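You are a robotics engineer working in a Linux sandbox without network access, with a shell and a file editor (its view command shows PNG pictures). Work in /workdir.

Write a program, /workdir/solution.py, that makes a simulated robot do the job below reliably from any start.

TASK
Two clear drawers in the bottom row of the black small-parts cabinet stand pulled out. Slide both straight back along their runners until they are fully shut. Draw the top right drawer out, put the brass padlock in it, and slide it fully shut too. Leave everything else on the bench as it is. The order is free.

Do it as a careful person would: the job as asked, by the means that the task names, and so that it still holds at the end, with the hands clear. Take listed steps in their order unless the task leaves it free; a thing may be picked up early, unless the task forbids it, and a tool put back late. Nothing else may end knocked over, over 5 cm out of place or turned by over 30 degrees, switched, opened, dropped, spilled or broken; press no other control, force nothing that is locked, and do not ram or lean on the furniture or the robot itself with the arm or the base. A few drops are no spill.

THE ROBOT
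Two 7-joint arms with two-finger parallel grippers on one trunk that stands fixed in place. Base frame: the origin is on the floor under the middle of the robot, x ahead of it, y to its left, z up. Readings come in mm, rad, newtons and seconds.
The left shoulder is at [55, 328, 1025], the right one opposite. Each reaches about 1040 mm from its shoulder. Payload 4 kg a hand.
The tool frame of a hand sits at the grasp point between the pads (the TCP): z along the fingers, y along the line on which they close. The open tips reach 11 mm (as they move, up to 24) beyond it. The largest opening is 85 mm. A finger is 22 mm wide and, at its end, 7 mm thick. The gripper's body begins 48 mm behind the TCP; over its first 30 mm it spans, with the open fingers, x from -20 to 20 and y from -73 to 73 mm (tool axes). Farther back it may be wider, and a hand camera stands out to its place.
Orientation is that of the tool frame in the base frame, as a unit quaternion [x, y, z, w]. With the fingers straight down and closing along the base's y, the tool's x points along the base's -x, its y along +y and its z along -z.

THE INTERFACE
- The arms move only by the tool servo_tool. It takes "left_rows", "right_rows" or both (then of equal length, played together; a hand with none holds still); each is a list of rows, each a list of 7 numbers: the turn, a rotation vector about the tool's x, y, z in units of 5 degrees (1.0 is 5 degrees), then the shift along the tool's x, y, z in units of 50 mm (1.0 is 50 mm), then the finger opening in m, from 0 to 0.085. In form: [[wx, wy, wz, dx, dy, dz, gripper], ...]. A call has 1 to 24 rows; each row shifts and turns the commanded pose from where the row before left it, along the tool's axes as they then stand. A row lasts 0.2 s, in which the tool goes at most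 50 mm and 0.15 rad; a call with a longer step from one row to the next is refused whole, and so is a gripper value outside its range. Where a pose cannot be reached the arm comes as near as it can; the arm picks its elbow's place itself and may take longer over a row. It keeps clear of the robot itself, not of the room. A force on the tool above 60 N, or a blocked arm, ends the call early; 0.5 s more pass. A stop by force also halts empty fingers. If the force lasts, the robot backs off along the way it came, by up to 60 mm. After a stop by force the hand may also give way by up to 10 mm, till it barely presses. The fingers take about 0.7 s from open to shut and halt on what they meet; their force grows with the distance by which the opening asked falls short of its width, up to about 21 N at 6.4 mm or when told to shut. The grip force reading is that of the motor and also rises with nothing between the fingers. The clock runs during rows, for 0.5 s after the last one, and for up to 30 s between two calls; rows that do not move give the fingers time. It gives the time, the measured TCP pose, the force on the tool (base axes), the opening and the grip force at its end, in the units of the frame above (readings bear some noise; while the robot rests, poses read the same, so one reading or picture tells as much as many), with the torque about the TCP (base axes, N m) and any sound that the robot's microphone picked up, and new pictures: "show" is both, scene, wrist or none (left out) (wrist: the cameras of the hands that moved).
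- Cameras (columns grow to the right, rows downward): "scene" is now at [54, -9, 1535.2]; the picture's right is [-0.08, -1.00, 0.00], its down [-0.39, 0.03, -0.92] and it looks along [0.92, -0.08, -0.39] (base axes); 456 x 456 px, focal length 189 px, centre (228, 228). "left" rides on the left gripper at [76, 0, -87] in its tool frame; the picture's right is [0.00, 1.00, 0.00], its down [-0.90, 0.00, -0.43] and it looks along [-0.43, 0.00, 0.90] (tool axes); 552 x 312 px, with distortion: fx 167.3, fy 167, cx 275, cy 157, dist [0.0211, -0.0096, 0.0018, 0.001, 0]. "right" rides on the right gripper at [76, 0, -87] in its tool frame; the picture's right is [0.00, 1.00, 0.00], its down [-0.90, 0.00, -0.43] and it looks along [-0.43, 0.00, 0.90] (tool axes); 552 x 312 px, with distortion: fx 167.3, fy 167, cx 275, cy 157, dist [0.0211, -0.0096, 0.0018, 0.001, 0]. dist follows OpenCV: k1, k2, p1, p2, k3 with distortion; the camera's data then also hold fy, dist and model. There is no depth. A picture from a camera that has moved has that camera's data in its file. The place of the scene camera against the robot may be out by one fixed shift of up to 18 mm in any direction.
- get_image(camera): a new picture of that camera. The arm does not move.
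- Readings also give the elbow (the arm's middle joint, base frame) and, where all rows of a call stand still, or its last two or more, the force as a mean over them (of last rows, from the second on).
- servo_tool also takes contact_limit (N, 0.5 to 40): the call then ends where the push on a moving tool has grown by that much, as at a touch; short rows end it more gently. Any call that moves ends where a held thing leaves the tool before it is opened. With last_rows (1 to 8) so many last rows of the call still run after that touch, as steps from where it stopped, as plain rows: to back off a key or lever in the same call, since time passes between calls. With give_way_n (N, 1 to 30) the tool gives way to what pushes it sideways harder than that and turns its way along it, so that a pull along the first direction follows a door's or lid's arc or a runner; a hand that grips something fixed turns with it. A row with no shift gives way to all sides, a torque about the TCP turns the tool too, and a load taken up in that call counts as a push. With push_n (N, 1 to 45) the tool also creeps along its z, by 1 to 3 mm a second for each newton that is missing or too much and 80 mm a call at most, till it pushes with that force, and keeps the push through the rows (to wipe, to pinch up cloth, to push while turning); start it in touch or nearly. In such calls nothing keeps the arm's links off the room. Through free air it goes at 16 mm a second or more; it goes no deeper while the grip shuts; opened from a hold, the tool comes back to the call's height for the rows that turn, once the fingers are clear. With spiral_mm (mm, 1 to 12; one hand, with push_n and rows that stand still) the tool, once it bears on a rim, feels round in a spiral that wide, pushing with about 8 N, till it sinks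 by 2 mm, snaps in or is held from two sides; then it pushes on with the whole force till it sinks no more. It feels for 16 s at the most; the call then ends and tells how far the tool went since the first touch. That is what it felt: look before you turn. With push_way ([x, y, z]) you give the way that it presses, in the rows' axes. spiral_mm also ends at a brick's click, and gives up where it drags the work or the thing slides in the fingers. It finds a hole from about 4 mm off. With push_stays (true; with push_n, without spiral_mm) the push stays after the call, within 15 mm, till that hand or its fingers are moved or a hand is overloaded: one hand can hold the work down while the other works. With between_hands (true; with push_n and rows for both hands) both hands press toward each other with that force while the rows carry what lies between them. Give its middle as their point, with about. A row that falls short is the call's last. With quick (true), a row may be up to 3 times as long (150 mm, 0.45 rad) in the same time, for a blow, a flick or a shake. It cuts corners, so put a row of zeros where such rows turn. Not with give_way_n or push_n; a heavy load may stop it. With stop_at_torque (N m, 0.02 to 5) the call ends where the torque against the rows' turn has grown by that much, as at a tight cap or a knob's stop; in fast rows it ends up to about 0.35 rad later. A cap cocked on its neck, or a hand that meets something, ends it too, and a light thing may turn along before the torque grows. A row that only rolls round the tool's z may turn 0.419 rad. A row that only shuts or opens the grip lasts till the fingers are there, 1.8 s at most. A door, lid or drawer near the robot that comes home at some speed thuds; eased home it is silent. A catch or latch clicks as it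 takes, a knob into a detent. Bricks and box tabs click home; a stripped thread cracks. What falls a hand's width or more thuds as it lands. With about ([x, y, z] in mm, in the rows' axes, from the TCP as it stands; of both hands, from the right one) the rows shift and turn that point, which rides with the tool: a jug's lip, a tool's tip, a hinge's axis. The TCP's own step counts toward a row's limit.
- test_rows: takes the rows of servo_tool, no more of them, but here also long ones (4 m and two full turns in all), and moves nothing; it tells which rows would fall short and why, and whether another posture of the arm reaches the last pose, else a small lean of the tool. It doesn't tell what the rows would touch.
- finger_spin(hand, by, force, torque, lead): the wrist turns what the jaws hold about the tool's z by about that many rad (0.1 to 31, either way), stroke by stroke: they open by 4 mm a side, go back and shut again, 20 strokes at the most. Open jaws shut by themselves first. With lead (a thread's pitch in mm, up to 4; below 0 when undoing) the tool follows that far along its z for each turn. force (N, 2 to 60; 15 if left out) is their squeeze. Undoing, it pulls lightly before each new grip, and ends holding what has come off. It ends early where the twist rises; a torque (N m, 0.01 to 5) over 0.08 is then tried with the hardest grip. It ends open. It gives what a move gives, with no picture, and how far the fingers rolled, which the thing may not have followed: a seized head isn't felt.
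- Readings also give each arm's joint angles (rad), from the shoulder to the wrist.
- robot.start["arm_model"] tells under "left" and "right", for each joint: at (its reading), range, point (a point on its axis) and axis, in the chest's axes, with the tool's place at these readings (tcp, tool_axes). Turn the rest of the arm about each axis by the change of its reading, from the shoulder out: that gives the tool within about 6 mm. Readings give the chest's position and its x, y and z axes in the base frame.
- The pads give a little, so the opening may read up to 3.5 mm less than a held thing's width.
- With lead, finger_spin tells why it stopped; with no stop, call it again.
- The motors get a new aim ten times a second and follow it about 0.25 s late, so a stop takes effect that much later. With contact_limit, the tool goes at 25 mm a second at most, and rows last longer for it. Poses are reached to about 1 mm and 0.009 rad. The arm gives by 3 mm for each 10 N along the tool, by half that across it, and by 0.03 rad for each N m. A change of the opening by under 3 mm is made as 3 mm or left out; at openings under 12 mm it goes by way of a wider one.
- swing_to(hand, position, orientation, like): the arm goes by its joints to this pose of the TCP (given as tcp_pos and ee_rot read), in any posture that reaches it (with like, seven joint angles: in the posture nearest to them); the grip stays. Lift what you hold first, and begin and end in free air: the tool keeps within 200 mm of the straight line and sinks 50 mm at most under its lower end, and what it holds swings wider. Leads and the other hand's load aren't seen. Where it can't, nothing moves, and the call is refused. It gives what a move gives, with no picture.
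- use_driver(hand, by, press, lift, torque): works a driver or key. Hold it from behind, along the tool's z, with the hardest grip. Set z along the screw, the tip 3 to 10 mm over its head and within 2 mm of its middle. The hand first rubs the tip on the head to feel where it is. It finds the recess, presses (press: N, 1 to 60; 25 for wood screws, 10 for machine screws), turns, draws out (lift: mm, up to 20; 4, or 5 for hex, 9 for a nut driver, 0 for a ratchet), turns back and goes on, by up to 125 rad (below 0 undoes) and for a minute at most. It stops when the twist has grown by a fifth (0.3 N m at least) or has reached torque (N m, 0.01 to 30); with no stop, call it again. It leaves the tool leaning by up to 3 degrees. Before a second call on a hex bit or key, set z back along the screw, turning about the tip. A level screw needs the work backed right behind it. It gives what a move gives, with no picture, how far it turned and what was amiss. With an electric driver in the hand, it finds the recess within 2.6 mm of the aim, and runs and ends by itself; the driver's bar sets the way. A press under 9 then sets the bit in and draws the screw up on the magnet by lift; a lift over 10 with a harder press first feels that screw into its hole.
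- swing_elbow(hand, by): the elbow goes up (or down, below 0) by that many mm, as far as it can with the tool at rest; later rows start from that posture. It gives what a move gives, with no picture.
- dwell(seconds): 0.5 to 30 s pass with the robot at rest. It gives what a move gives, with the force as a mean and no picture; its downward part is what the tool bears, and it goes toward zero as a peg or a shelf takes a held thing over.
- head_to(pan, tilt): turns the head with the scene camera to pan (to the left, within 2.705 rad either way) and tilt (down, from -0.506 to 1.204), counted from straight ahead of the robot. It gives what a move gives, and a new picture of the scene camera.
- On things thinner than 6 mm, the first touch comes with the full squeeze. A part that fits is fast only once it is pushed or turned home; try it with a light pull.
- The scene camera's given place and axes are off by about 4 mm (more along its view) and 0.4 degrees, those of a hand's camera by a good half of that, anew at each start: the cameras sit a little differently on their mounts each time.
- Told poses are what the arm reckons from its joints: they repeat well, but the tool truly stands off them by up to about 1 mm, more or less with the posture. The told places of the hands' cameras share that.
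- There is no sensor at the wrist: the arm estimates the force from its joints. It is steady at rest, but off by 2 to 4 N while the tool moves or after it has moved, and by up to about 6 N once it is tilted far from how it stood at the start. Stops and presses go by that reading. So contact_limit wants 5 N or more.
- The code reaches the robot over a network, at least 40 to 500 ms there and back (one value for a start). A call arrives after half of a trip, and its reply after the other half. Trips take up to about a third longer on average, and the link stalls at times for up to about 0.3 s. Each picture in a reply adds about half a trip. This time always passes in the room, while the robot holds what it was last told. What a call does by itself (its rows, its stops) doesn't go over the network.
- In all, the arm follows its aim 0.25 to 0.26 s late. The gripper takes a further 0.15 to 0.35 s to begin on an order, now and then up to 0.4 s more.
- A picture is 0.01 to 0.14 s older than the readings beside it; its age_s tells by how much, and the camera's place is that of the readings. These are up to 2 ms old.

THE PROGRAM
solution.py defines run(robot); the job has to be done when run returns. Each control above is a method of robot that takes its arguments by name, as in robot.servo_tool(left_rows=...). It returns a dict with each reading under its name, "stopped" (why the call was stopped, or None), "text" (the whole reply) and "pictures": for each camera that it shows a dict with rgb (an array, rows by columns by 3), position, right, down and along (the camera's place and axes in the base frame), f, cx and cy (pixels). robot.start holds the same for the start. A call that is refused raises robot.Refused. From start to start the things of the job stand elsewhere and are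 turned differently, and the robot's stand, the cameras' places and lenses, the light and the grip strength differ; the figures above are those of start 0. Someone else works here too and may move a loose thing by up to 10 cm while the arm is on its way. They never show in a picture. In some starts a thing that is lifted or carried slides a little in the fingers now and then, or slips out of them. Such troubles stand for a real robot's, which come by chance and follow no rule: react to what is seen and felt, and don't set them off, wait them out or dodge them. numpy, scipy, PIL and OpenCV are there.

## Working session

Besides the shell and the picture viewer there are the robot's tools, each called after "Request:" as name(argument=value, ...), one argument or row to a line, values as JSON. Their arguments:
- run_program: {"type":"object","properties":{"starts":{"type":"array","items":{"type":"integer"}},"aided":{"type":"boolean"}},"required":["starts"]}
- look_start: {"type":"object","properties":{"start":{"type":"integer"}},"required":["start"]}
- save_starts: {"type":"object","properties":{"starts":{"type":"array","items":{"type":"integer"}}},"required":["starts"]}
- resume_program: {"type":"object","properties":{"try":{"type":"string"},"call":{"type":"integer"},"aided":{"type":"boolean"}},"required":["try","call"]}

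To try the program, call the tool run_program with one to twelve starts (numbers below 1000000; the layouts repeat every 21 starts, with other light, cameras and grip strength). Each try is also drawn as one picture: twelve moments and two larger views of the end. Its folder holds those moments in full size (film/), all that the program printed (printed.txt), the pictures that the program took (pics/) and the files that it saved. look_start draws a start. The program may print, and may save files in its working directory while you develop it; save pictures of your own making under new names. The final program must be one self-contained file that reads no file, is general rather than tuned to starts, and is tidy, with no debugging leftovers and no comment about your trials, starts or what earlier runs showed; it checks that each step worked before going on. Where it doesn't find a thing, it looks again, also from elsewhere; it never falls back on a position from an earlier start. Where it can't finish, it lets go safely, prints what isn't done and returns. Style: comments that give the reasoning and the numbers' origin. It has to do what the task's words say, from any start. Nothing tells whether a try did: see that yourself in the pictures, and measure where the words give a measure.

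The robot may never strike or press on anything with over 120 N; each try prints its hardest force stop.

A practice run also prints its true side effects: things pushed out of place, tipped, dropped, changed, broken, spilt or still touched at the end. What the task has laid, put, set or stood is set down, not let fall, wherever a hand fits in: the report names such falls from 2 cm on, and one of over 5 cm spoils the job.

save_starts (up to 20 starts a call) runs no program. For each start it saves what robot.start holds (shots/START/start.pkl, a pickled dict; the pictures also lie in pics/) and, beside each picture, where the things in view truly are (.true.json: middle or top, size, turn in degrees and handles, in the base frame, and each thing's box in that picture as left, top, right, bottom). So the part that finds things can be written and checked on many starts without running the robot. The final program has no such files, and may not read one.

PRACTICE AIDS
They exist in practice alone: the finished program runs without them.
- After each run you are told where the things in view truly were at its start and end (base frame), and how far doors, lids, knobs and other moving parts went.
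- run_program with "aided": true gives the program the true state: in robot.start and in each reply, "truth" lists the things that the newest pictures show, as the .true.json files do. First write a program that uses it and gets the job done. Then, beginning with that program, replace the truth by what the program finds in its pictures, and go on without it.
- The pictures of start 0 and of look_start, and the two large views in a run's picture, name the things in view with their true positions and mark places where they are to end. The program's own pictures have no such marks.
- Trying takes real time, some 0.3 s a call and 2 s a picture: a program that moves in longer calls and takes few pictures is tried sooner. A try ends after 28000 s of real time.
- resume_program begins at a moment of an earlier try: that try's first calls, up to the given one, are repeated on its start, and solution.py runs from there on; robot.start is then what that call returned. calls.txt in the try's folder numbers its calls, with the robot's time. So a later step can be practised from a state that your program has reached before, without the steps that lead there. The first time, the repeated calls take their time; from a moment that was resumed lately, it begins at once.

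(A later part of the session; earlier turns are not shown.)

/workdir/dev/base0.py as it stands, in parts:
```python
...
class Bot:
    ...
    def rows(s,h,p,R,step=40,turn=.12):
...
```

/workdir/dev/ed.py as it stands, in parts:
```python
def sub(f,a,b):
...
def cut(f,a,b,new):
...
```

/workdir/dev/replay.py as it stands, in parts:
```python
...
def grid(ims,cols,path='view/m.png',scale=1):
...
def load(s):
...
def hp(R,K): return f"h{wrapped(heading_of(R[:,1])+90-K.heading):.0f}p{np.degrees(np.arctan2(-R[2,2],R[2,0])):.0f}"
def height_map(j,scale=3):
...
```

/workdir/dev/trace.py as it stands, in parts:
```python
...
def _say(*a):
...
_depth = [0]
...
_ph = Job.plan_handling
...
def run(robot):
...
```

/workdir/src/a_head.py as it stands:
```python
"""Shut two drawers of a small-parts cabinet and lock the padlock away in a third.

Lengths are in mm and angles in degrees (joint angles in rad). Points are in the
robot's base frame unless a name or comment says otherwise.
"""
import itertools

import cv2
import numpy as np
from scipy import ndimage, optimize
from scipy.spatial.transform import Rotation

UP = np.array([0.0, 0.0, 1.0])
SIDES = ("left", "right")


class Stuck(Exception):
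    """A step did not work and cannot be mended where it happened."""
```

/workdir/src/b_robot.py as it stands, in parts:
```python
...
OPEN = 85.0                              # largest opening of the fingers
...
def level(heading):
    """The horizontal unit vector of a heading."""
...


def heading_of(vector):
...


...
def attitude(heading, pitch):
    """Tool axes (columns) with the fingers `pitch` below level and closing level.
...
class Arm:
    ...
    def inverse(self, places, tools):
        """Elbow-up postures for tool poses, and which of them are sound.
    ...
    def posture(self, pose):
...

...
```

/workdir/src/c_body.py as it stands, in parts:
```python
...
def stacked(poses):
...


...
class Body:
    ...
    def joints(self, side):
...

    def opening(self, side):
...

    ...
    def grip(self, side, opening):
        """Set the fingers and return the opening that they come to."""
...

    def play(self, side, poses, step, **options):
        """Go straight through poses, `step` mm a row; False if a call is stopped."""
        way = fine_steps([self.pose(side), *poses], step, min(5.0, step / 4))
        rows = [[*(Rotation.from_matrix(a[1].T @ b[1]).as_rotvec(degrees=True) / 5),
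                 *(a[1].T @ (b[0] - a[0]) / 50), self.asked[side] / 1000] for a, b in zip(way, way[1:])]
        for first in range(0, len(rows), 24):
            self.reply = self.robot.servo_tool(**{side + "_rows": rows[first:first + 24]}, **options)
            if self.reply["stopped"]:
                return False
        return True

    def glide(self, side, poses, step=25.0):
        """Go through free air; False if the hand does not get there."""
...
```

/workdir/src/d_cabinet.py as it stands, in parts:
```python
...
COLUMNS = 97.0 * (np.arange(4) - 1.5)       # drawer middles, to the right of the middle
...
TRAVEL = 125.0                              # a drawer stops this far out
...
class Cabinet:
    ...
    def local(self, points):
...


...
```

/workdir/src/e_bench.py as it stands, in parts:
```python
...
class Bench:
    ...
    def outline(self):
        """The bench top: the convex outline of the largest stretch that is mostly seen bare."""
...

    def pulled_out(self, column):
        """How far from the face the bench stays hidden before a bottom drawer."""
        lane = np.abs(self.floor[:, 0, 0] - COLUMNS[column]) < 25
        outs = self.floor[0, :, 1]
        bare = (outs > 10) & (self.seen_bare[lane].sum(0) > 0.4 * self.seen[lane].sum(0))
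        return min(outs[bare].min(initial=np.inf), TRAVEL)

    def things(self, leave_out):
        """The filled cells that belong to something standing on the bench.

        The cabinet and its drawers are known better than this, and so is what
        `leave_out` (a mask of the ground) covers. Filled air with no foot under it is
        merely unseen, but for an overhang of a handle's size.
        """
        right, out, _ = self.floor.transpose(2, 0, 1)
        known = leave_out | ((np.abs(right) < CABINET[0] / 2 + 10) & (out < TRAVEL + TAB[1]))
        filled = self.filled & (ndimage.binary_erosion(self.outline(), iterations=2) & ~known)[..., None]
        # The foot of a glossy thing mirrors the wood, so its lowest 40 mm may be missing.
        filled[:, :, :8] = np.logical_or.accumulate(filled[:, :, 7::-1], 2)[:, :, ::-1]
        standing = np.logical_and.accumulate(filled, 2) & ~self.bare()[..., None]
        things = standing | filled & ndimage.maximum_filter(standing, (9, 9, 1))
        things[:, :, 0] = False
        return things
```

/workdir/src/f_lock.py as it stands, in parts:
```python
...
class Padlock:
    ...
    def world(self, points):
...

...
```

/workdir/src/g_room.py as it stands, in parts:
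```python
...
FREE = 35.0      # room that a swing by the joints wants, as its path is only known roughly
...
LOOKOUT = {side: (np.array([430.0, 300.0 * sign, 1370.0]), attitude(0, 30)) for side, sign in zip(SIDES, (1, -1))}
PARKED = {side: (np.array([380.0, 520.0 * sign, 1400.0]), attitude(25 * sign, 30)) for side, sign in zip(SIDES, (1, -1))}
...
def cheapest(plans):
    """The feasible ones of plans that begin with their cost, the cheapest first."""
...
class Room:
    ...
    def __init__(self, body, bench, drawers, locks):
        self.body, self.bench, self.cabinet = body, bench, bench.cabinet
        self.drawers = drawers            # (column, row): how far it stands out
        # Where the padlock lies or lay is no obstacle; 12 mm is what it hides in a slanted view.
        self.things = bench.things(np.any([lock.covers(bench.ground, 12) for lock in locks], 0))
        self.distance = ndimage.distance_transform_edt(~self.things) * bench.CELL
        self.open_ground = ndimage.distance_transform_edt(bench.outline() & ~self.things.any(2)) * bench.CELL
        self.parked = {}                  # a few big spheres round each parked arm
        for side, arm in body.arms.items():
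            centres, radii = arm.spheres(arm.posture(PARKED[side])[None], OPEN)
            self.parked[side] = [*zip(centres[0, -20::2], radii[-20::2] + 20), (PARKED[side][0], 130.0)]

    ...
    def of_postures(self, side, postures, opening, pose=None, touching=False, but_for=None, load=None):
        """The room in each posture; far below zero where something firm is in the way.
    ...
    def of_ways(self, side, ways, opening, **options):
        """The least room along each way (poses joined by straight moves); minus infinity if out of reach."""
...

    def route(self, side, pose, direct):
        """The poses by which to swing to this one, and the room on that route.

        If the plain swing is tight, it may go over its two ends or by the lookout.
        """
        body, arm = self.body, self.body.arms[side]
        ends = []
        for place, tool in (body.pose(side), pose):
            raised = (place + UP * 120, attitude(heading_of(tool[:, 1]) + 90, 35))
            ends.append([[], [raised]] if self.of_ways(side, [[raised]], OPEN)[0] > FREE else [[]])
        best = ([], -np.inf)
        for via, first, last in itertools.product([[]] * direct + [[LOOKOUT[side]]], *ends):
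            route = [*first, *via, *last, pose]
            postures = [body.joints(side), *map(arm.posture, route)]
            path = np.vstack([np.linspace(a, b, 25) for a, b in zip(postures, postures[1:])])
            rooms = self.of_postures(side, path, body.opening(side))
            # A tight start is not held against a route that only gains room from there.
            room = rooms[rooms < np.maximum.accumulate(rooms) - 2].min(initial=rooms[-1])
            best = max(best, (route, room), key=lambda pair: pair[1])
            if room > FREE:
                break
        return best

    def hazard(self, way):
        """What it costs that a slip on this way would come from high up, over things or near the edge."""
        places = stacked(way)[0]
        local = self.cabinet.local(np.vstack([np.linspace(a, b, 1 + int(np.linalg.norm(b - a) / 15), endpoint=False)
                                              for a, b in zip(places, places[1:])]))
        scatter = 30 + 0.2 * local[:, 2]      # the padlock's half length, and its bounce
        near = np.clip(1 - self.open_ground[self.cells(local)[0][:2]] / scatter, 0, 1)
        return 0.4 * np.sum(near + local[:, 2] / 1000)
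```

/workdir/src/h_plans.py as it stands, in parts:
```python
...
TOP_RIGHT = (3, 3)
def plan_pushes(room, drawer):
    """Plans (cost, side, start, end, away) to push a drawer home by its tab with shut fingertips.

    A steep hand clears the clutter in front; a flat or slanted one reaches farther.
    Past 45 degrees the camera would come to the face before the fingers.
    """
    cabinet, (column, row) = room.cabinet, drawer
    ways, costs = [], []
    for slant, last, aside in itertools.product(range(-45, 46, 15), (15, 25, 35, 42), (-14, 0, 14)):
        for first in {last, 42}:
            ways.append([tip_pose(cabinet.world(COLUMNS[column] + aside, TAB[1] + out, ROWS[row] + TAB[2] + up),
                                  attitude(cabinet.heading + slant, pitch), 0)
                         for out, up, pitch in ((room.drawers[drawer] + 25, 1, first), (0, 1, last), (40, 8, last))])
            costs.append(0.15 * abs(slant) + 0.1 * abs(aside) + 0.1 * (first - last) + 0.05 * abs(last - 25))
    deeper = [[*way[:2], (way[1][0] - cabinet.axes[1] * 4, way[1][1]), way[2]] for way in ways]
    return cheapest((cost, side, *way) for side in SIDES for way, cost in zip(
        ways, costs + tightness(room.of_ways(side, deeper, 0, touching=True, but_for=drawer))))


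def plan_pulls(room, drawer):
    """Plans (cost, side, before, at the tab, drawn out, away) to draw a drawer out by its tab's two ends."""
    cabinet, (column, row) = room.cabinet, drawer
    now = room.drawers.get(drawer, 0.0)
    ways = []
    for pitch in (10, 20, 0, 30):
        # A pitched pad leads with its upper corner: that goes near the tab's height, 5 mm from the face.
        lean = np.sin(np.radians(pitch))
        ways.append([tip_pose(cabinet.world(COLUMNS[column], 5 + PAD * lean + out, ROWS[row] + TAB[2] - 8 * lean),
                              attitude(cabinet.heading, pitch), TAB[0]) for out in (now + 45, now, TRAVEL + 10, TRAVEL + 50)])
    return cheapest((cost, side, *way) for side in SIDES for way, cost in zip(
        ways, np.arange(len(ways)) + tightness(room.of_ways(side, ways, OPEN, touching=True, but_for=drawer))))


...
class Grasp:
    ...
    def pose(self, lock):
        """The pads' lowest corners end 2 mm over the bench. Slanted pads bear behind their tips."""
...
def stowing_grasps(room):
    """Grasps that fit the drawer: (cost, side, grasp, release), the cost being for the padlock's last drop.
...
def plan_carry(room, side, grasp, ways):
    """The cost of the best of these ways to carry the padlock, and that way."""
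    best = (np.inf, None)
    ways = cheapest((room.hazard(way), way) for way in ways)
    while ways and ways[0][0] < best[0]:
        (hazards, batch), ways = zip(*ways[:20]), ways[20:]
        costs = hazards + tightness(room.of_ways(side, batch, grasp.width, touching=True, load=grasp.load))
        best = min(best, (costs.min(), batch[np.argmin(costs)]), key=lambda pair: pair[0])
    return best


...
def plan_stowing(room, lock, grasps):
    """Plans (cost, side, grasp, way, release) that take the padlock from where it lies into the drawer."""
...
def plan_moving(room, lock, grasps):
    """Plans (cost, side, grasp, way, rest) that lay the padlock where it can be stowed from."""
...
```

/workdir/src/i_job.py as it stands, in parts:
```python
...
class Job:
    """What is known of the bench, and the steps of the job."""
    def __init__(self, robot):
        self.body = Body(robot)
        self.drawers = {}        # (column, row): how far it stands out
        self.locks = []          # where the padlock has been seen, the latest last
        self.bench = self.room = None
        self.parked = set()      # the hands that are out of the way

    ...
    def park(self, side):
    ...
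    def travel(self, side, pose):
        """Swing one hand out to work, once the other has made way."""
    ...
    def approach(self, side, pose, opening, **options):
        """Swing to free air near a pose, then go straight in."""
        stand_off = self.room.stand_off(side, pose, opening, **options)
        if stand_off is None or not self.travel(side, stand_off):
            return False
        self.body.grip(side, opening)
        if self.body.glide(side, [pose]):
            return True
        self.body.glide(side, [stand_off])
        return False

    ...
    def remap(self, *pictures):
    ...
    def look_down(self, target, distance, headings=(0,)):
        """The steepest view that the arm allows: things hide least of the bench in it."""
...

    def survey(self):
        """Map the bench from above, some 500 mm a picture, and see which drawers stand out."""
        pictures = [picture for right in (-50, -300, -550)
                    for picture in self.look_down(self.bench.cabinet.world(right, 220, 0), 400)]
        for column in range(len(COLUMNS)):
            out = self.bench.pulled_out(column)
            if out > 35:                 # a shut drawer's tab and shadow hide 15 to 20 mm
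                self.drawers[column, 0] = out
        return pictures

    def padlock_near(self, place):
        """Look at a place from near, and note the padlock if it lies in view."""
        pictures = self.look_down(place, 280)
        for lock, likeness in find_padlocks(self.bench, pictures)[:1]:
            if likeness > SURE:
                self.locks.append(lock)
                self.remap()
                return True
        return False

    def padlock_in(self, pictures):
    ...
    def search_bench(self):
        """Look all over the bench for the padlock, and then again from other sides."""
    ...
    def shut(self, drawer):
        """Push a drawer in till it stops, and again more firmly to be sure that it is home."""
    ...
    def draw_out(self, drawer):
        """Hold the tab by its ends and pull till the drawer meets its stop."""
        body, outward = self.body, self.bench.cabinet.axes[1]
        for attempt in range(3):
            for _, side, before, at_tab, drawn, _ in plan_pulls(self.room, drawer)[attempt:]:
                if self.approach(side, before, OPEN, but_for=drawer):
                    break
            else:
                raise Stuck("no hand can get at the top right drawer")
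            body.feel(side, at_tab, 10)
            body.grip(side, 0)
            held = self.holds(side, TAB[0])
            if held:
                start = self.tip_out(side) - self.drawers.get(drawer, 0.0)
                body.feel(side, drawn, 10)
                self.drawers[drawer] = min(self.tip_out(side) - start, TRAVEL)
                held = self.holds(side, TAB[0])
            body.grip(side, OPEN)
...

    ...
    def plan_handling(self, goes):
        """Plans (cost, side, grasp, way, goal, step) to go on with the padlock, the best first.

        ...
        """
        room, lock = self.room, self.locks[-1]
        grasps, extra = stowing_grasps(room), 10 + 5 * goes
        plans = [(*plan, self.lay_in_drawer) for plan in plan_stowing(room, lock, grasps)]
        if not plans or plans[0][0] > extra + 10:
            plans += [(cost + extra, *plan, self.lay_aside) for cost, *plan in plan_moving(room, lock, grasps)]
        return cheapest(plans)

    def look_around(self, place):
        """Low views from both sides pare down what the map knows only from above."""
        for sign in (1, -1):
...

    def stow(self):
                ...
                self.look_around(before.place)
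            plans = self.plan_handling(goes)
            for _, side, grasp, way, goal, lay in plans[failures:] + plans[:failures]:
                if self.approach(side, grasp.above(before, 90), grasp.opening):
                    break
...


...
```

```bash
cd /workdir && tail -n 45 runs/018_start82/trace.txt | cut -c1-220; cat dev/trace.py; cat dev/replay.py; cat dev/brief.py; cat mk.sh
```

```text
 ! route l 2 room 20 from [-108.9  391.3   93.2]h18p30 to [-76.7 437.6 172.3]h32p72
 ! route l 2 room 20 from [-108.9  391.3   93.2]h18p30 to [-76.7 437.6 172.3]h32p72
 . grip l 85.10 tip[-78.8 434.9 161.5]h32p71 w85.1 F[-1.   1.1  2.6]   t=271.2
 * find_padlocks [[L([-125.8  371.9],-138),0.93]]
 !plans(6i;1s)
 . grip l 62.40 tip[-96.3 373.7  97.7]h87p95 w62.4 F[-0.5 -0.6  1.9]   t=285.1
 pick left G(turn180,p95,o62) t=286.1
  * glance [L([-124.9  371.6],-138),0.86]
  . play l True tip[-128.   371.3   12.4]h87p95 w62.4 F[-1.2  0.   1.8]   t=292.0
  . play l False tip[-127.6  371.1    0.4]h87p95 w62.4 F[ 0.9 -1.1  4.2] left hand): the force on the tool changed by  t=294.4
  . play l False tip[-127.6  371.     0.4]h87p95 w62.4 F[ 0.1 -1.4  2.7] left hand): the force on the tool changed by  t=295.9
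  . grip l 0.00 tip[-127.1  371.9    0.7]h87p95 w0.0 F[ 0.7 -0.4  1.3]   t=298.7
  . grip l 61.90 tip[-127.6  371.8    6.2]h87p95 w61.9 F[ 0.7 -0.4  1.2]   t=300.5
 -> pick False
 . grip l 85.10 tip[-62.2 429.7 161.9]h30p71 w85.1 F[-0.4  0.   1.5]   t=309.8
 * find_padlocks [[L([-65.4 425.7],-136),0.86],[L([-241.4  287.1],-111),0.39],[L([113.5 375.4],39),0.23],[L([192.7 359.6],-52),0.20]]
 !plans(9i;1s)
 . grip l 61.90 tip[-36.  425.8  97.4]h89p95 w61.9 F[-0.2 -1.3  1.9]   t=328.3
 pick left G(turn180,p95,o62) t=329.4
  * glance [L([-63.8 425.7],-135),0.84]
  . play l True tip[-66.6 425.5  11.7]h90p95 w61.9 F[ 1.3 -0.9  3.7]   t=335.6
  . play l False tip[-66.6 425.    0. ]h90p95 w61.9 F[-0.1 -1.9  3.8] left hand): the force on the tool changed by  t=338.1
  . play l False tip[-66.6 424.3  -0.1]h90p95 w62.4 F[-0.9 -1.3  3.8] left hand): the force on the tool changed by  t=339.8
  . grip l 40.00 tip[-65.5 425.7   0.9]h90p95 w40.0 F[ 1.2 -1.1  2. ]   t=343.0
 -> pick True
 lay_in_drawer left G(turn180,p95,o62) [[-60.5 425.8  50.5]h89p95,[-37.8 426.3 115.5]h89p95,[-152.2  242.1  117.8]h44p70,[ 10.5  98.8 120. ]h0p44,[ 10.5  98.8 364.7]h0p44,[145.5  78.8 364.7]h0p44] [[145.5  78.8 364.7]h0p
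  !rooms(28,24,hz9)
  . play l False tip[ 11.2  82.5 277.8]h-0p44 w0.0 F[0.  0.5 3.8] (left hand): the held thing left the tool; t ['heard: thud'] t=353.4
 -> lay_in_drawer False
 ! route r 2 room 24 from [569.5  46.9 519.8]h20p30 to [185.1 168.  147.6]h64p36
 ! route r 2 room 24 from [569.5  46.9 519.8]h20p30 to [185.1 168.  147.6]h64p36
 ! route r 2 room 24 from [569.5  46.9 519.8]h20p30 to [185.1 168.  147.6]h64p36
 * find_padlocks [[L([ 14.8 100.5],-34),0.54],[L([ 42.4 294.1],89),0.32],[L([-38.6 319.7],-104),0.24],[L([-366.9  297.7],25),0.14],[L([-551.1  243.6],142),0.13]]
 !plans(11i;1s)
 ! route r 1 room -101 from [184.8 167.9 147.5]h64p37 to [ 22.8 141.7 116.8]h11p45
 ! route r 2 room -114 from [184.8 167.9 147.5]h64p37 to [ 22.8 141.7 116.8]h11p45
 ! route r 1 room -101 from [184.8 167.9 147.5]h64p37 to [ 22.8 141.7 116.8]h11p45
shut [3,3] t=367.3
 ! route r 2 room 23 from [184.8 167.9 147.5]h64p37 to [569.7  46.9 519.3]h20p30
 ! route r 2 room 23 from [184.8 167.9 147.5]h64p37 to [569.7  46.9 519.3]h20p30
 ! route r 2 room 23 from [184.8 167.9 147.5]h64p37 to [569.7  46.9 519.3]h20p30
 . play l False tip[145.9  14.5 264.2]h0p25 w0.0 F[-0.9  1.8  3. ] (left hand): the force on the tool changed b ['heard: click'] t=403.9
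 . play l False tip[146.4  14.1 265.2]h-0p25 w0.0 F[-3.6  1.4  3.3] left hand): the force on the tool changed by  t=405.4
 . play l False tip[145.2  14.  264.9]h-0p25 w0.0 F[-4.2  4.   3.3] left hand): the force on the tool changed by  t=407.0
end t 414.1 cpu 116


# ======== development tracing (not part of the final program)
import time as _time, pickle as _pickle, traceback as _tb
np.set_printoptions(precision=1, suppress=True, linewidth=170)
_J = {}
_log = open('trace.txt', 'w')
def _say(*a):
    print(*a, file=_log); _log.flush()
def _loc(p):
    j = _J.get('job')
    return j.bench.cabinet.local(p) if j and j.bench else p
def _hp(R):
    j = _J.get('job'); h = j.bench.cabinet.heading if j and j.bench else 0
    return f"h{wrapped(heading_of(R[:,1])+90-h):.0f}p{np.degrees(np.arctan2(-R[2,2],R[2,0])):.0f}"
def _fmt(a):
    if isinstance(a, Grasp): return f"G(turn{a.turn:.0f},p{a.pitch},o{a.opening:.0f})"
    if isinstance(a, Padlock): return f"L({_loc(a.place)[:2]},{a.heading:.0f})"
    if isinstance(a, Cabinet): return f"K({a.origin},{a.heading:.1f})"
    if isinstance(a, Picture): return "pic"
    if isinstance(a, tuple) and len(a) == 2 and isinstance(a[1], np.ndarray) and a[1].shape == (3, 3): return f"{_loc(a[0])}{_hp(a[1])}"
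    if isinstance(a, (list, tuple)): return "[" + ",".join(map(_fmt, a[:7])) + "]"
    if isinstance(a, (float, np.floating)): return f"{a:.2f}"
    return str(a)[:40]
_depth = [0]
def _wrap(cls, name, args=True):
    f = getattr(cls, name)
    def g(self, *a, **k):
        if cls is Job: _J['job'] = self
        _say(" " * _depth[0] + name, *(map(_fmt, a) if args else ()), f"t={self.body.reply['time']}")
        _depth[0] += 1
        try: r = f(self, *a, **k)
        finally: _depth[0] -= 1
        if r is not None: _say(" " * _depth[0] + "->", name, _fmt(r))
        return r
    g.__name__ = name; setattr(cls, name, g)
for _n in ('find_cabinet', 'search_bench', 'shut', 'draw_out', 'pick', 'set_down', 'lay_aside', 'lay_in_drawer', 'stow', 'padlock_in_drawer'):
    if hasattr(Job, _n): _wrap(Job, _n)
def _wrapb(name):
    f = getattr(Body, name)
    def g(self, side, *a, **k):
        before = self.reply
        r = f(self, side, *a, **k)
        rep = self.reply
        if rep is before and name == 'grip': return r
        heard = [l for l in rep['text'].split('\n') if 'heard' in l]
        if name == 'grip' or (name == 'play' and (rep['stopped'] or heard or k)) or (name in ('glide', 'swing') and not r and not (name == 'glide' and rep['stopped'])):
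            _say(" " * _depth[0] + f". {name} {side[0]} {_fmt(r)} tip{_loc(self.tip(side))}{_hp(self.pose(side)[1])} w{self.opening(side)} F{np.array(rep[side+'_contact_force'])} {(rep['stopped'] or '')[18:62]} {heard or ''} t={rep['time']}" + ("" if r or name in ('grip', 'play') else " WANTED " + _fmt(a[0]) + (rep['text'][:300] if rep is not before else 'REFUSED')))
        return r
    setattr(Body, name, g)
for _n in ('play', 'glide', 'swing', 'grip'): _wrapb(_n)
def _wrapf(name):
    f = globals()[name]
    def g(*a, **k):
        r = f(*a, **k); _say(" " * _depth[0] + "*", name, _fmt(r)); return r
    globals()[name] = g
for _n in ('fit_cabinet', 'find_padlocks'): _wrapf(_n)
_fitp = fit_padlock
def fit_padlock(place, pictures):
    r = _fitp(place, pictures)
    if _tb.extract_stack(limit=2)[0].name == 'pick': _say(" " * _depth[0] + "* glance", _fmt(r))
    return r
_route = Room.route
def _r(self, side, pose, direct):
    r = _route(self, side, pose, direct)
    if r[1] < FREE: _say(" " * _depth[0] + f"! route {side[0]} {len(r[0])} room {r[1]:.0f} from {_fmt(self.body.pose(side))} to {_fmt(pose)}")
    return r
Room.route = _r
_ph = Job.plan_handling
def _p(self, goes):
    t = _time.process_time(); r = _ph(self, goes)
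    _say(" " * _depth[0] + "!plans(" + ",".join(f"{p[0]:.0f}{p[-1].__name__[4]}" for p in r[:3]) + f";{_time.process_time()-t:.0f}s)")
    return r
Job.plan_handling = _p
_la = Job.look_around
def _l(self, place):
    a = plan_fetching(self.room, self.locks[-1]); _la(self, place); b = plan_fetching(self.room, self.locks[-1])
    _say(" " * _depth[0] + f"!around({a[0][0] if a else 999:.0f}>{b[0][0] if b else 999:.0f})")
Job.look_around = _l
_carry = Job.carry
def _c(self, side, grasp, way):
    _say(" " * _depth[0] + f"!rooms({self.room.of_ways(side, [grasp.way(self.locks[-1])], grasp.opening, touching=True)[0]:.0f},{self.room.of_ways(side, [way], grasp.width, touching=True, load=grasp.load)[0]:.0f},hz{self.room.hazard(way):.0f})")
    return _carry(self, side, grasp, way)
Job.carry = _c
_shots = []
_picture = Body.picture
def _pic(self, camera):
    p = _picture(self, camera); _shots.append(p); p.camera = camera; p.number = len(_shots); return p
Body.picture = _pic
_run = run
def run(robot):
    try: _run(robot)
    except Exception as e: _say('EXC', repr(e), [(f.name, f.lineno) for f in _tb.extract_tb(e.__traceback__)]); print('EXC', repr(e))
    j = _J['job']
    keep = ('place', 'axes', 'focal', 'middle', 'lens', 'camera')
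    _pickle.dump(dict(start={k: v for k, v in robot.start.items() if k != 'pictures'}, shift=j.body.camera_shift, reply={k: v for k, v in j.body.reply.items() if k != 'pictures'}, drawers=j.drawers, filled=np.packbits(j.bench.filled), seen=j.bench.seen, seen_bare=j.bench.seen_bare,
        cab=(j.bench.cabinet.origin, j.bench.cabinet.heading), locks=[(l.place, l.heading) for l in j.locks],
        pics=[dict(rgb=p.rgb.astype(np.uint8), clear=np.packbits(p.clear), **{k: getattr(p, k) for k in keep}) for p in _shots]), open('state.pkl', 'wb'))
    _say('end t', j.body.reply['time'], 'cpu', round(_time.process_time()))
import glob,pickle,time,sys
SRC=''.join(open(f).read() for f in sorted(glob.glob('/workdir/src/*.py')))
exec(compile(SRC,'SRC','exec'))
np.set_printoptions(precision=1,suppress=True,linewidth=170)
def grid(ims,cols,path='view/m.png',scale=1):
    ims=[np.clip(i,0,255).astype(np.uint8) for i in ims]; ims=[np.dstack([i]*3) if i.ndim==2 else i for i in ims]
    h=max(i.shape[0] for i in ims);w=max(i.shape[1] for i in ims)
    W=np.zeros((h*((len(ims)+cols-1)//cols),w*cols,3),np.uint8)
    for k,i in enumerate(ims): W[k//cols*h:k//cols*h+i.shape[0],k%cols*w:k%cols*w+i.shape[1]]=i
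    if scale!=1: W=cv2.resize(W,None,fx=scale,fy=scale,interpolation=cv2.INTER_CUBIC if scale>1 else cv2.INTER_AREA)
    cv2.imwrite('/workdir/'+path,W[:,:,::-1])
def folder(s): return sorted(glob.glob(f'/workdir/runs/*_start{s}'))[-1] if isinstance(s,int) or s.isdigit() else '/workdir/runs/'+s
def picture_of(d):
    p=Picture(dict(rgb=d['rgb'],position=d['place'],right=d['axes'][0],down=d['axes'][1],along=d['axes'][2],f=d['focal'][0],fy=d['focal'][1],cx=d['middle'][0],cy=d['middle'][1],dist=d['lens']),((),()))
    p.clear=np.unpackbits(d['clear'])[:p.shade.size].reshape(p.shade.shape).astype(bool); p.camera=d['camera']; return p
def load(s):
    S=pickle.load(open(folder(s)+'/state.pkl','rb'))
    class R: start=S['start']
    j=Job(R()); j.bench=Bench(Cabinet(*S['cab'])); j.locks=[Padlock(*l) for l in S['locks']]
    if 'reply' in S:
        j.body.reply=S['reply']; j.drawers=S['drawers']
        j.bench.filled=np.unpackbits(S['filled'])[:j.bench.filled.size].reshape(j.bench.SHAPE).astype(bool); j.bench.seen=S['seen']; j.bench.seen_bare=S['seen_bare']
        j.remap()
    j.S=S; j.pics=lambda:[picture_of(d) for d in S['pics']]
    return j
def hp(R,K): return f"h{wrapped(heading_of(R[:,1])+90-K.heading):.0f}p{np.degrees(np.arctan2(-R[2,2],R[2,0])):.0f}"
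def height_map(j,scale=3):
    t=j.room.things; H=(t*np.arange(t.shape[2])).max(2)*5
    im=cv2.applyColorMap(np.clip(H*1.2,0,255).astype(np.uint8),cv2.COLORMAP_JET)[:,:,::-1].copy(); im[H==0]=(np.where(j.bench.bare(),200,90)*j.bench.outline())[H==0][:,None]
    im=cv2.resize(im.transpose(1,0,2),None,fx=scale,fy=scale,interpolation=cv2.INTER_NEAREST)
    for l in j.locks:
        c=(j.bench.cabinet.local(l.corners())-j.bench.LOW)[:,:2]/5*scale+scale/2
        cv2.polylines(im,[c[[0,2,6,8,4]].astype(np.int32)],True,(255,0,255),1)
    return im
import sys,glob,re
for d in sorted(sum((glob.glob(f'/workdir/runs/{a}*') for a in sys.argv[1:]),[])):
    L=open(d+'/trace.txt').read().split('\n'); out=[]
    for i,l in enumerate(L):
        s=l.strip()
        if s.startswith('* fit_cab') and L[i+1].strip().startswith('* fit_cab') and not L[i+2].strip().startswith('* fit_cab'): out.append('cab'+re.search(r'K\(\[.* (\S+)\s*\],(\S+)\),(\S+)\]',s).expand(r'(z\1,\2,\3)'))
        elif s.startswith('pick '): out.append('pick '+s.split()[1][0]+s.split()[2][1:].replace('turn',''))
        elif s.startswith('-> pick False'): out.append('MISS')
        elif s.startswith('lay_aside'): out.append('rest'+re.sub(r'[ .]+',' ',re.search(r'L(\(.*\))',s).group(1)))
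        elif s.startswith('lay_in_drawer'): out.append('drawer')
        elif s.startswith('* find_padlocks'):
            m=re.findall(r'L\(\[\s*(\S+)\s+(\S+)\s*\],(\S+?)\),(\S+?)\]',s); out.append('see('+(f'{float(m[0][0]):.0f},{float(m[0][1]):.0f},{m[0][2]}:{m[0][3]}' if m else '')+')')
        elif s.startswith('shut') : out.append('shut'+s.split()[1])
        elif s.startswith('draw_out'): out.append('pull')
        elif 'left the tool' in s or 'held thing' in s: out.append('SLIP'+re.search(r'tip(\[.*?\])',s).group(1))
        elif 'WANTED' in s: out.append('SHORT:'+s[:110])
        elif s.startswith('EXC'): out.append(s[:200])
        elif s.startswith('-> padlock_in_drawer'): out.append('IN' if 'True' in s else 'NOT-IN')
        elif s.startswith('search_bench'): out.append('SEARCH')
        elif s.startswith('* glance'): out.append('gl'+s[-5:-1])
        elif s.startswith('!'): out.append(s)
        elif s.startswith('.') and ('hand):' in s) and 'force on the tool ch' not in s and 'force on the to' not in s: out.append('STOP:'+s)
        if 'heard' in s:
            h=re.search(r"heard: ([^']*)",s).group(1); out.append('<'+h.replace('click','c')+'>')
    t=' '.join(out).replace('shut[1,0] <c> shut[0,0] <c>','SS'); t=re.sub(r'( see\([^)]*:0\.[0-3].\)| see\(\)){2,}',' see..',t)
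    print(d.split('/')[-1],t[:900])
#!/bin/sh
cd /workdir; if [ "$1" = final ]; then cat src/*.py > solution.py; else cat src/*.py dev/trace.py > solution.py; fi; python -c "import ast;ast.parse(open('solution.py').read())" && wc -l solution.py
```

```bash
cd /workdir && grep -h "REFUSED\|WANTED" runs/01[0-8]*/trace.txt | cut -c1-330 | head -20; echo; grep -h "! route" runs/01[5-8]*/trace.txt | sed 's/^ *//' | uniq | cut -c1-200 | head -40; grep -c . runs/018_start82/calls.txt; tail -n 30 runs/018_start82/calls.txt | cut -c1-160
```

```text
  . glide l False tip[146.3  62.7 255.5]h0p60 w40.0 F[ 3.5 -5.9  5.5]   t=286.8 WANTED [[145.5  73.8 275.1]h0p60,[145.5  73.8 267.1]h0p60]
  . glide l False tip[145.9  63.3 341. ]h-0p42 w50.4 F[-0.4 -6.2 -4.7]   t=292.0 WANTED [[145.5  79.3 364.2]h0p42]
 . swing l False tip[-32.6  53.4 224.4]h-30p35 w0.0 F[ 2.4 -1.  -3.2]   t=106.5 WANTED [-136.5  156.6  231.2]h30p35REFUSED

! route l 2 room 22 from [155.8 173.   51.3]h0p55 to [-279.1  506.2  493.3]h0p30
! route l 2 room 31 from [-745.9  261.3  101.1]h35p36 to [-469.3  187.8  242.6]h-28p56
! route l 1 room 14 from [-215.7  310.    49.4]h55p37 to [-193.1  361.2  172.3]h30p72
! route l 0 room -inf from [199.7 219.  165.8]h52p45 to [-46.7 689.6 489.9]h45p30
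! route l 0 room -inf from [199.7 219.  165.8]h52p45 to [145.5 188.  324.2]h0p25
! route l 0 room -inf from [199.7 219.  165.8]h52p45 to [-46.7 689.6 489.9]h45p30
! route l 1 room 24 from [-40.3  72.9 118.4]h-15p42 to [-131.5  154.   161.2]h0p42
! route l 2 room 29 from [-266.2  883.4  519.2]h70p30 to [-126.4  160.2  108.9]h15p35
! route r 3 room 10 from [519.3  98.6 519.4]h20p30 to [-101.7  170.8  103.6]h45p35
! route r 2 room 10 from [519.3  98.6 519.4]h20p30 to [-101.7  170.8  103.6]h45p35
! route r 3 room 10 from [519.3  98.6 519.4]h20p30 to [-101.7  170.8  103.6]h45p35
! route r 2 room 22 from [-116.1   70.9  114.7]h45p35 to [519.4  98.7 519.2]h20p30
! route l 2 room 32 from [-160.3  348.8   92.4]h67p37 to [-158.5  394.4  172.3]h30p72
! route l 2 room 20 from [-108.9  391.3   93.2]h18p30 to [-76.7 437.6 172.3]h32p72
! route r 2 room 24 from [569.5  46.9 519.8]h20p30 to [185.1 168.  147.6]h64p36
! route r 1 room -101 from [184.8 167.9 147.5]h64p37 to [ 22.8 141.7 116.8]h11p45
! route r 2 room -114 from [184.8 167.9 147.5]h64p37 to [ 22.8 141.7 116.8]h11p45
! route r 1 room -101 from [184.8 167.9 147.5]h64p37 to [ 22.8 141.7 116.8]h11p45
! route r 2 room 23 from [184.8 167.9 147.5]h64p37 to [569.7  46.9 519.3]h20p30
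121
92 309.8 s servo_tool
93 310.1 s get_image
94 326.6 s swing_to
95 328.3 s servo_tool
96 329.4 s servo_tool
97 329.7 s get_image
98 333.1 s servo_tool
99 335.6 s servo_tool
100 338.1 s servo_tool
101 339.8 s servo_tool
102 340.9 s servo_tool
103 343.0 s servo_tool
104 344.5 s servo_tool
105 350.2 s servo_tool
106 353.4 s servo_tool
107 354.6 s servo_tool
108 358.8 s swing_to
109 363.0 s swing_to
110 367.3 s swing_to
111 367.7 s get_image
112 387.7 s swing_to
113 390.9 s swing_to
114 395.3 s swing_to
115 396.5 s servo_tool
116 403.9 s servo_tool
117 405.4 s servo_tool
118 407.0 s servo_tool
119 408.2 s servo_tool
120 409.6 s servo_tool
121 414.1 s swing_to
```

View /workdir/start0/pics/000_scene.png

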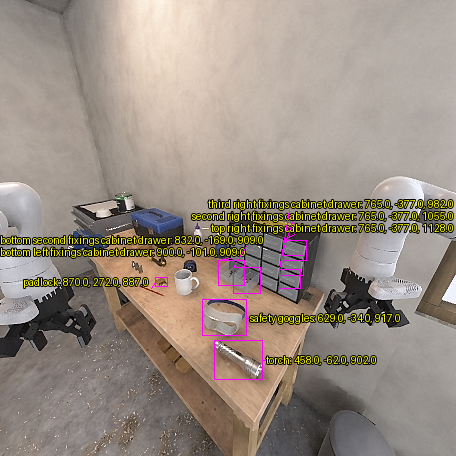

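```bash
cd /workdir && cp -r src src_bak1 && cat dev/ed.py && cat > /tmp/e1.py <<'EOF'
exec(open('/workdir/dev/ed.py').read())
cut('g_room.py', '    def route(self, side, pose, direct):', '    def hazard(self, way):', '''    def route(self, side, pose, direct):
        """The poses by which to swing to this one, and the room on that route.

        Where the plain swing is tight or not wanted, the route is the cheapest one
        through free poses near its two ends and high over the bench.
        """
        body, arm = self.body, self.body.arms[side]
        for roundabout in (False, True)[not direct:]:
            stops = [*(self.vias(side, body.pose(side), pose) if roundabout else ()), pose]
            postures = np.vstack([body.joints(side), arm.inverse(*stacked(stops))[0]])
            paths = np.linspace(postures[:, None], postures[None], 20, axis=2)      # from each to each
            rooms = self.of_postures(side, paths.reshape(-1, 7), body.opening(side)).reshape(paths.shape[:3])
            # A tight start is not held against a swing that only gains room from there.
            losing = rooms < np.maximum.accumulate(rooms, 2) - 2
            rooms = np.minimum(np.where(losing, rooms, np.inf).min(2), rooms[..., -1])
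            costs = 1 + np.abs(postures[:, None] - postures).max(2) + np.maximum(FREE + 2 - rooms, 0) ** 2 / 4
            costs[0, -1] += 0 if direct else 1e3
            before = csgraph.dijkstra(costs, indices=0, return_predecessors=True)[1]
            route = [len(stops)]
            while route[0]:
                route.insert(0, before[route[0]])
            room = rooms[route[:-1], route[1:]].min()
            if room > FREE:
                break
        return [stops[i - 1] for i in route[1:]], room

    def vias(self, side, *ends):
        """Poses in free air by which a swing between these ends may go."""
        vias = [LOOKOUT[side], PARKED[side]]
        for place, tool in ends:
            heading = heading_of(tool[:, 1]) + 90
            ways = (self.cabinet.axes[1], -level(heading))
            near = [(place + up * UP + aside * way, end_tool) for end_tool in (tool, attitude(heading, 35))
                    for up, aside in ((0, 120), (100, 100), (200, 100)) for way in ways]
            near += [(place + up * UP, attitude(heading, 35)) for up in (60, 120, 240)]
            vias += itertools.compress(near, self.of_ways(side, [[via] for via in near], OPEN) > FREE)
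        return vias

''')
sub('a_head.py','from scipy.spatial','from scipy.sparse import csgraph\nfrom scipy.spatial')
EOF
python /tmp/e1.py && cat > dev/r5.py <<'EOF'
exec(open('/workdir/dev/replay.py').read())
def P(j,x,y,z,h,p): return (j.bench.cabinet.world(x,y,z), attitude(j.bench.cabinet.heading+h,p))
def setpose(j,side,pose):
    r=dict(j.body.reply); r[side+'_tcp_pos']=pose[0]; r[side+'_ee_rot']=Rotation.from_matrix(pose[1]).as_quat(); r[side+'_joint angles']=j.body.arms[side].posture(pose); j.body.reply=r
def test(s,side,a,b,drawers):
    j=load(s); j.drawers.clear(); j.drawers.update(drawers); j.remap()
    setpose(j,side,P(j,*a))
    for direct in (True,False):
        t=time.time(); r,room=j.room.route(side,P(j,*b),direct); K=j.bench.cabinet
        print(s,direct,round(room),[f"{K.local(p[0])}{hp(p[1],K)}" for p in r],round(time.time()-t,1))
test(82,'right',(184.8,167.9,147.5,64,37),(22.8,141.7,116.8,11,45),{(3,3):125})
test(82,'right',(569.5,46.9,519.8,20,30),(185.1,168,147.6,64,36),{(3,3):125})
test(78,'right',(519.3,98.6,519.4,20,30),(-101.7,170.8,103.6,45,35),{(1,0):80,(0,0):80})
test(78,'right',(-116.1,70.9,114.7,45,35),(519.3,98.6,519.4,20,30),{(0,0):80})
test(82,'left',(-108.9,391.3,93.2,18,30),(-76.7,437.6,172.3,32,72),{(3,3):125})
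EOF
python dev/r5.py
```

```text
def sub(f,a,b):
    s=open(f).read(); assert s.count(a)==1,(f,a,s.count(a)); open(f,'w').write(s.replace(a,b))
def cut(f,a,b,new):
    s=open(f).read(); i=s.index(a); k=s.index(b,i) if b else len(s); open(f,'w').write(s[:i]+new+s[k:])Traceback (most recent call last):
  File "/tmp/e1.py", line 2, in <module>
    cut('g_room.py', '    def route(self, side, pose, direct):', '    def hazard(self, way):', '''    def route(self, side, pose, direct):
    ~~~^^^^^^^^^^^^^^^^^^^^^^^^^^^^^^^^^^^^^^^^^^^^^^^^^^^^^^^^^^^^^^^^^^^^^^^^^^^^^^^^^^^^^^^^^^^^^^^^^^^^^^^^^^^^^^^^^^^^^^^^^^^^^^^^^^^
            """The poses by which to swing to this one, and the room on that route.
            ^^^^^^^^^^^^^^^^^^^^^^^^^^^^^^^^^^^^^^^^^^^^^^^^^^^^^^^^^^^^^^^^^^^^^^^
    ...<35 lines>...
    
    
    ''')
    ^^^^
  File "<string>", line 4, in cut
FileNotFoundError: [Errno 2] No such file or directory: 'g_room.py'
python3.13: can't open file '/workdir/dev/r5.py': [Errno 2] No such file or directory
```

```bash
cd /workdir/src && python /tmp/e1.py; cd /workdir && cat > dev/r5.py <<'EOF'
exec(open('/workdir/dev/replay.py').read())
def P(j,x,y,z,h,p): return (j.bench.cabinet.world(x,y,z), attitude(j.bench.cabinet.heading+h,p))
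def setpose(j,side,pose):
    r=dict(j.body.reply); r[side+'_tcp_pos']=pose[0]; r[side+'_ee_rot']=Rotation.from_matrix(pose[1]).as_quat(); r[side+'_joint angles']=j.body.arms[side].posture(pose); j.body.reply=r
def test(s,side,a,b,drawers):
    j=load(s); j.drawers.clear(); j.drawers.update(drawers); j.remap()
    setpose(j,side,P(j,*a))
    for direct in (True,False):
        t=time.time(); r,room=j.room.route(side,P(j,*b),direct); K=j.bench.cabinet
        print(s,direct,round(room),[f"{K.local(p[0])}{hp(p[1],K)}" for p in r],round(time.time()-t,1))
test(82,'right',(184.8,167.9,147.5,64,37),(22.8,141.7,116.8,11,45),{(3,3):125})
test(82,'right',(569.5,46.9,519.8,20,30),(185.1,168,147.6,64,36),{(3,3):125})
test(78,'right',(519.3,98.6,519.4,20,30),(-101.7,170.8,103.6,45,35),{(1,0):80,(0,0):80})
test(78,'right',(-116.1,70.9,114.7,45,35),(519.3,98.6,519.4,20,30),{(0,0):80})
test(82,'left',(-108.9,391.3,93.2,18,30),(-76.7,437.6,172.3,32,72),{(3,3):125})
EOF
python dev/r5.py
```

```text
82 True 36 ['[ 41.9 239.9 216.8]h11p35', '[ 22.8 141.7 116.8]h11p45'] 1.6
82 False 36 ['[ 41.9 239.9 216.8]h11p35', '[ 22.8 141.7 116.8]h11p45'] 2.0
82 True 36 ['[275.  211.8 247.6]h64p36', '[185.1 168.  147.6]h64p36'] 0.9
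82 False 36 ['[275.  211.8 247.6]h64p36', '[185.1 168.  147.6]h64p36'] 0.9
78 True 15 ['[-31.  241.5 303.6]h45p35', '[-101.7  170.8  103.6]h45p35'] 1.0
78 False 15 ['[-31.  241.5 303.6]h45p35', '[-101.7  170.8  103.6]h45p35'] 0.9
78 True 47 ['[-45.4 141.6 314.7]h45p35', '[519.3  98.6 519.4]h20p30'] 0.5
78 False 47 ['[-45.4 141.6 314.7]h45p35', '[519.3  98.6 519.4]h20p30'] 0.5
82 True 50 ['[-76.7 437.6 172.3]h32p72'] 0.0
82 False 74 ['[-76.7 437.6 232.3]h32p35', '[-76.7 437.6 172.3]h32p72'] 2.1
```

```bash
cd /workdir && sed -n 1,30p runs/018_start78/trace.txt | cut -c1-200; cat >> dev/r5.py <<'EOF'
j=load(78); j.drawers.clear(); j.drawers.update({(1,0):80,(0,0):80}); j.remap()
print(j.room.of_ways('right',[[P(j,-101.7,170.8,103.6,45,35)],[P(j,-31,241,303,45,35)]],OPEN), j.room.of_ways('right',[[P(j,-101.7,170.8,103.6,45,35)]],0))
grid([height_map(j)],1)
EOF
python dev/r5.py | tail -1
```

```text
find_cabinet t=0.0
 * fit_cabinet [K([ 816.  -219.   881.9],-44.8),0.73]
 * fit_cabinet [K([ 812.1 -218.   888.3],-44.7),0.88]
 * fit_cabinet [K([ 816.6 -221.9  880.8],-44.9),0.87]
 * fit_cabinet [K([ 814.1 -218.4  883.1],-44.8),0.88]
shut [1,0] t=80.6
 . grip l 0.00 tip[-48.1 140.5  95. ]h0p42 w0.0 F[-1.1 -0.9 -2.3]   t=90.0
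 . play l False tip[-45.9  17.3  43.4]h-0p42 w0.0 F[-1.3 -0.7 -1.6] (left hand): the force on the tool changed b ['heard: click'] t=97.3
 . play l False tip[-47.9  14.8  46.3]h-0p43 w0.0 F[-2.6  1.4  0.8] left hand): the force on the tool changed by  t=98.8
 . play l False tip[-48.1  15.1  46. ]h-0p42 w0.0 F[-1.3  1.6 -1. ] left hand): the force on the tool changed by  t=100.1
shut [0,0] t=102.5
 ! route r 3 room 10 from [519.3  98.6 519.4]h20p30 to [-101.7  170.8  103.6]h45p35
 ! route r 2 room 10 from [519.3  98.6 519.4]h20p30 to [-101.7  170.8  103.6]h45p35
 ! route r 3 room 10 from [519.3  98.6 519.4]h20p30 to [-101.7  170.8  103.6]h45p35
 . grip r 0.00 tip[-99.8 172.1 133.9]h45p42 w0.0 F[3.6 0.4 2.2]   t=117.9
 . play r False tip[-132.5   18.    46. ]h45p35 w0.0 F[1.5 1.5 2.4] (right hand): the force on the tool changed  ['heard: click'] t=125.3
 . play r False tip[-133.1   17.6   47. ]h45p35 w0.0 F[1.9 3.4 2.2] right hand): the force on the tool changed b  t=127.0
 . play r False tip[-132.6   17.7   46.4]h45p35 w0.0 F[0.8 0.8 3.7] right hand): the force on the tool changed b  t=128.6
* find_padlocks [[L([-529.4  242.9],-69),0.69],[L([-31.5 319.9],146),0.23],[L([187.4 365.7],-129),0.16],[L([123.2 376.8],88),0.16],[L([ 81.1 375.7],-9),0.15]]
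! route r 2 room 22 from [-116.1   70.9  114.7]h45p35 to [519.4  98.7 519.2]h20p30
! route r 2 room 22 from [-116.1   70.9  114.7]h45p35 to [519.4  98.7 519.2]h20p30
! route r 2 room 22 from [-116.1   70.9  114.7]h45p35 to [519.4  98.7 519.2]h20p30
. grip l 85.10 tip[-447.4  325.8  129.5]h45p51 w85.1 F[-2.1 -1.7 -2.7]   t=150.2
* find_padlocks [[L([-529.1  243.2],-68),0.83],[L([-593.2   97.4],177),0.13],[L([-532.4  -46.4],17),0.11],[L([-462.7  168.2],63),0.09],[L([-151.8  199.5],-84),0.06]]
draw_out [3,3] t=150.2
 . play l True tip[145.8  15.4 263.2]h0p10 w85.1 F[-2.  -1.8 -2.8]   t=165.1
 . grip l 55.40 tip[144.8   6.7 261.1]h0p10 w55.4 F[-0.1  0.1 -2.9]   t=167.2
 . play l False tip[144.6 131.8 261.2]h-0p10 w55.4 F[-1.  -1.6 -4.3] (left hand): the force on the tool changed b  t=173.2
 . play l False tip[144.6 132.1 261.2]h-0p10 w55.4 F[-0.8 -1.5 -4.2] left hand): the force on the tool changed by  t=174.5
 . grip l 85.10 tip[145.1 140.8 262.7]h-0p10 w85.1 F[-1.8 -2.  -4.1]   t=175.9
[15.4 74. ] [41.5]
```

```bash
cd /workdir/src && cat > /tmp/e2.py <<'EOF'
exec(open('/workdir/dev/ed.py').read())
sub('i_job.py','''        if stand_off is None or not self.travel(side, stand_off):
            return False
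        self.body.grip(side, opening)
''','''        self.body.grip(side, min(opening, self.body.asked[side]))      # narrow before the swing, widen after it
        if stand_off is None or not self.travel(side, stand_off):
            return False
        self.body.grip(side, opening)
''')
cut('i_job.py','        room, lock = self.room, self.locks[-1]\n        grasps, extra','    def look_around','''        room, lock = self.room, self.locks[-1]
        grasps, extra = stowing_grasps(room), 10 + 5 * goes
        stowing = [(*plan, self.lay_in_drawer) for plan in plan_stowing(room, lock, grasps)]
        sure = sum(plan[0] < extra + 10 for plan in stowing)      # no way by a rest can beat these
        yield from stowing[:sure]
        yield from cheapest(stowing[sure:] + [(cost + extra, *plan, self.lay_aside)
                                              for cost, *plan in plan_moving(room, lock, grasps)])

''')
sub('i_job.py','''            plans = self.plan_handling(goes)
            for _, side, grasp, way, goal, lay in plans[failures:] + plans[:failures]:
''','''            untried = itertools.islice(self.plan_handling(goes), failures, None)
            for _, side, grasp, way, goal, lay in itertools.chain(untried, self.plan_handling(goes)):
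''')
cut('i_job.py','    def survey(self):','    def padlock_near','''    def survey(self):
        """Map the bench from above, some 500 mm a picture, and see which drawers stand out."""
        cabinet = self.bench.cabinet
        for right in (-50, -300, -550):
            self.overview += self.look_down(cabinet.world(right, 220, 0), 400)
        for headings in ((30, 15), (-30, -15)):
            if len(self.bench.open_drawers()) != 2:
                self.look_down(cabinet.world(0, 100, 0), 300, headings)
        self.drawers.update(self.bench.open_drawers())

''')
sub('i_job.py','''        self.bench = self.room = None
''','''        self.overview = []       # pictures of the bench from above
        self.bench = self.room = None
''')
cut('e_bench.py','    def pulled_out(self, column):','    def things(','''    def open_drawers(self):
        """The bottom drawers that stand out, and how far: so far they hide the bench."""
        found = {}
        outs = self.floor[0, :, 1]
        for column, middle in enumerate(COLUMNS):
            lane = np.abs(self.floor[:, 0, 0] - middle) < 25
            bare = (outs > 10) & (self.seen_bare[lane].sum(0) > 0.4 * self.seen[lane].sum(0))
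            out = outs[bare].min(initial=TRAVEL)
            if out > 35:      # a shut drawer's tab and shadow hide 15 to 20 mm
                found[column, 0] = out
        return found

''')
cut('i_job.py','def run(robot):',None,'''def run(robot):
    """Do the job step by step. A step lets go of what it took hold of, also when it fails."""
    job = Job(robot)

    def attempt(what, *steps):
        try:
            for step in steps:
                step()
        except Stuck as trouble:
            print(f"Not done - {what}: {trouble}")
            return False
        return True

    if not attempt("the whole job", job.find_cabinet, job.survey):
        return
    if len(job.drawers) < 2:
        print(f"Not done - shutting two bottom drawers: {len(job.drawers)} seen to stand out")
    # These come first: shut, they are out of the way, and a padlock that slips cannot land in them.
    for drawer in sorted(job.drawers, reverse=True):
        attempt(f"shutting drawer {drawer[0] + 1} of the bottom row", lambda: job.shut(drawer))
    attempt("putting the padlock in the top right drawer",
            lambda: job.padlock_in(job.overview) or job.search_bench(), lambda: job.draw_out(TOP_RIGHT), job.stow)
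    if TOP_RIGHT in job.drawers:
        attempt("shutting the top right drawer", lambda: job.shut(TOP_RIGHT))
    for side in SIDES:
        attempt(f"clearing the {side} hand", lambda: job.park(side))
''')
sub('c_body.py','''            self.reply = self.robot.servo_tool(**{side + "_rows": rows[first:first + 24]}, **options)
            if self.reply["stopped"]:
''','''            try:
                self.reply = self.robot.servo_tool(**{side + "_rows": rows[first:first + 24]}, **options)
            except self.robot.Refused:
                return False
            if self.reply["stopped"]:
''')
sub('c_body.py','False if a call is stopped.','False if a call is stopped or refused.')
sub('g_room.py','''        self.open_ground = ndimage.distance_transform_edt(bench.outline() & ~self.things.any(2)) * bench.CELL
''','''        clear = bench.outline() & ~self.things.any(2) & (bench.floor[..., 1] > 0)      # before the cabinet
        self.open_ground = ndimage.distance_transform_edt(clear) * bench.CELL
''')
sub('h_plans.py','(cost, side, before, at the tab, drawn out, away)','(cost, side, before, at the tab, drawn out)')
sub('h_plans.py','''    return cheapest((cost, side, *way) for side in SIDES for way, cost in zip(
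        ways, np.arange''','''    return cheapest((cost, side, *way[:3]) for side in SIDES for way, cost in zip(
        ways, np.arange''')
sub('i_job.py','before, at_tab, drawn, _ in','before, at_tab, drawn in')
sub('h_plans.py','costs = hazards + tightness','costs = np.array(hazards) + tightness')
sub('../dev/trace.py','''    t = _time.process_time(); r = _ph(self, goes)
    _say(" " * _depth[0] + "!plans(" + ",".join(f"{p[0]:.0f}{p[-1].__name__[4]}" for p in r[:3]) + f";{_time.process_time()-t:.0f}s)")
    return r
''','''    t = _time.process_time()
    for p in _ph(self, goes):
        _say(" " * _depth[0] + f"!plan({p[0]:.0f}{p[-1].__name__[4]};{_time.process_time()-t:.0f}s)")
        yield p
''')
EOF
python /tmp/e2.py && cd .. && ./mk.sh && grep -n "plan_handling\|pulled_out" dev/*.py | head
```

```text
1546 solution.py
dev/r3.py:4:    t=time.time(); P=j.plan_handling(0)
dev/t10.py:8:    print(s,[B.pulled_out(k) for k in range(4)],'t',round(t1-t,1),round(t2-t1,1))
dev/t8.py:6:    print(s,[int(B.pulled_out(k)) for k in range(4)])
dev/trace.py:69:_ph = Job.plan_handling
dev/trace.py:75:Job.plan_handling = _p
```

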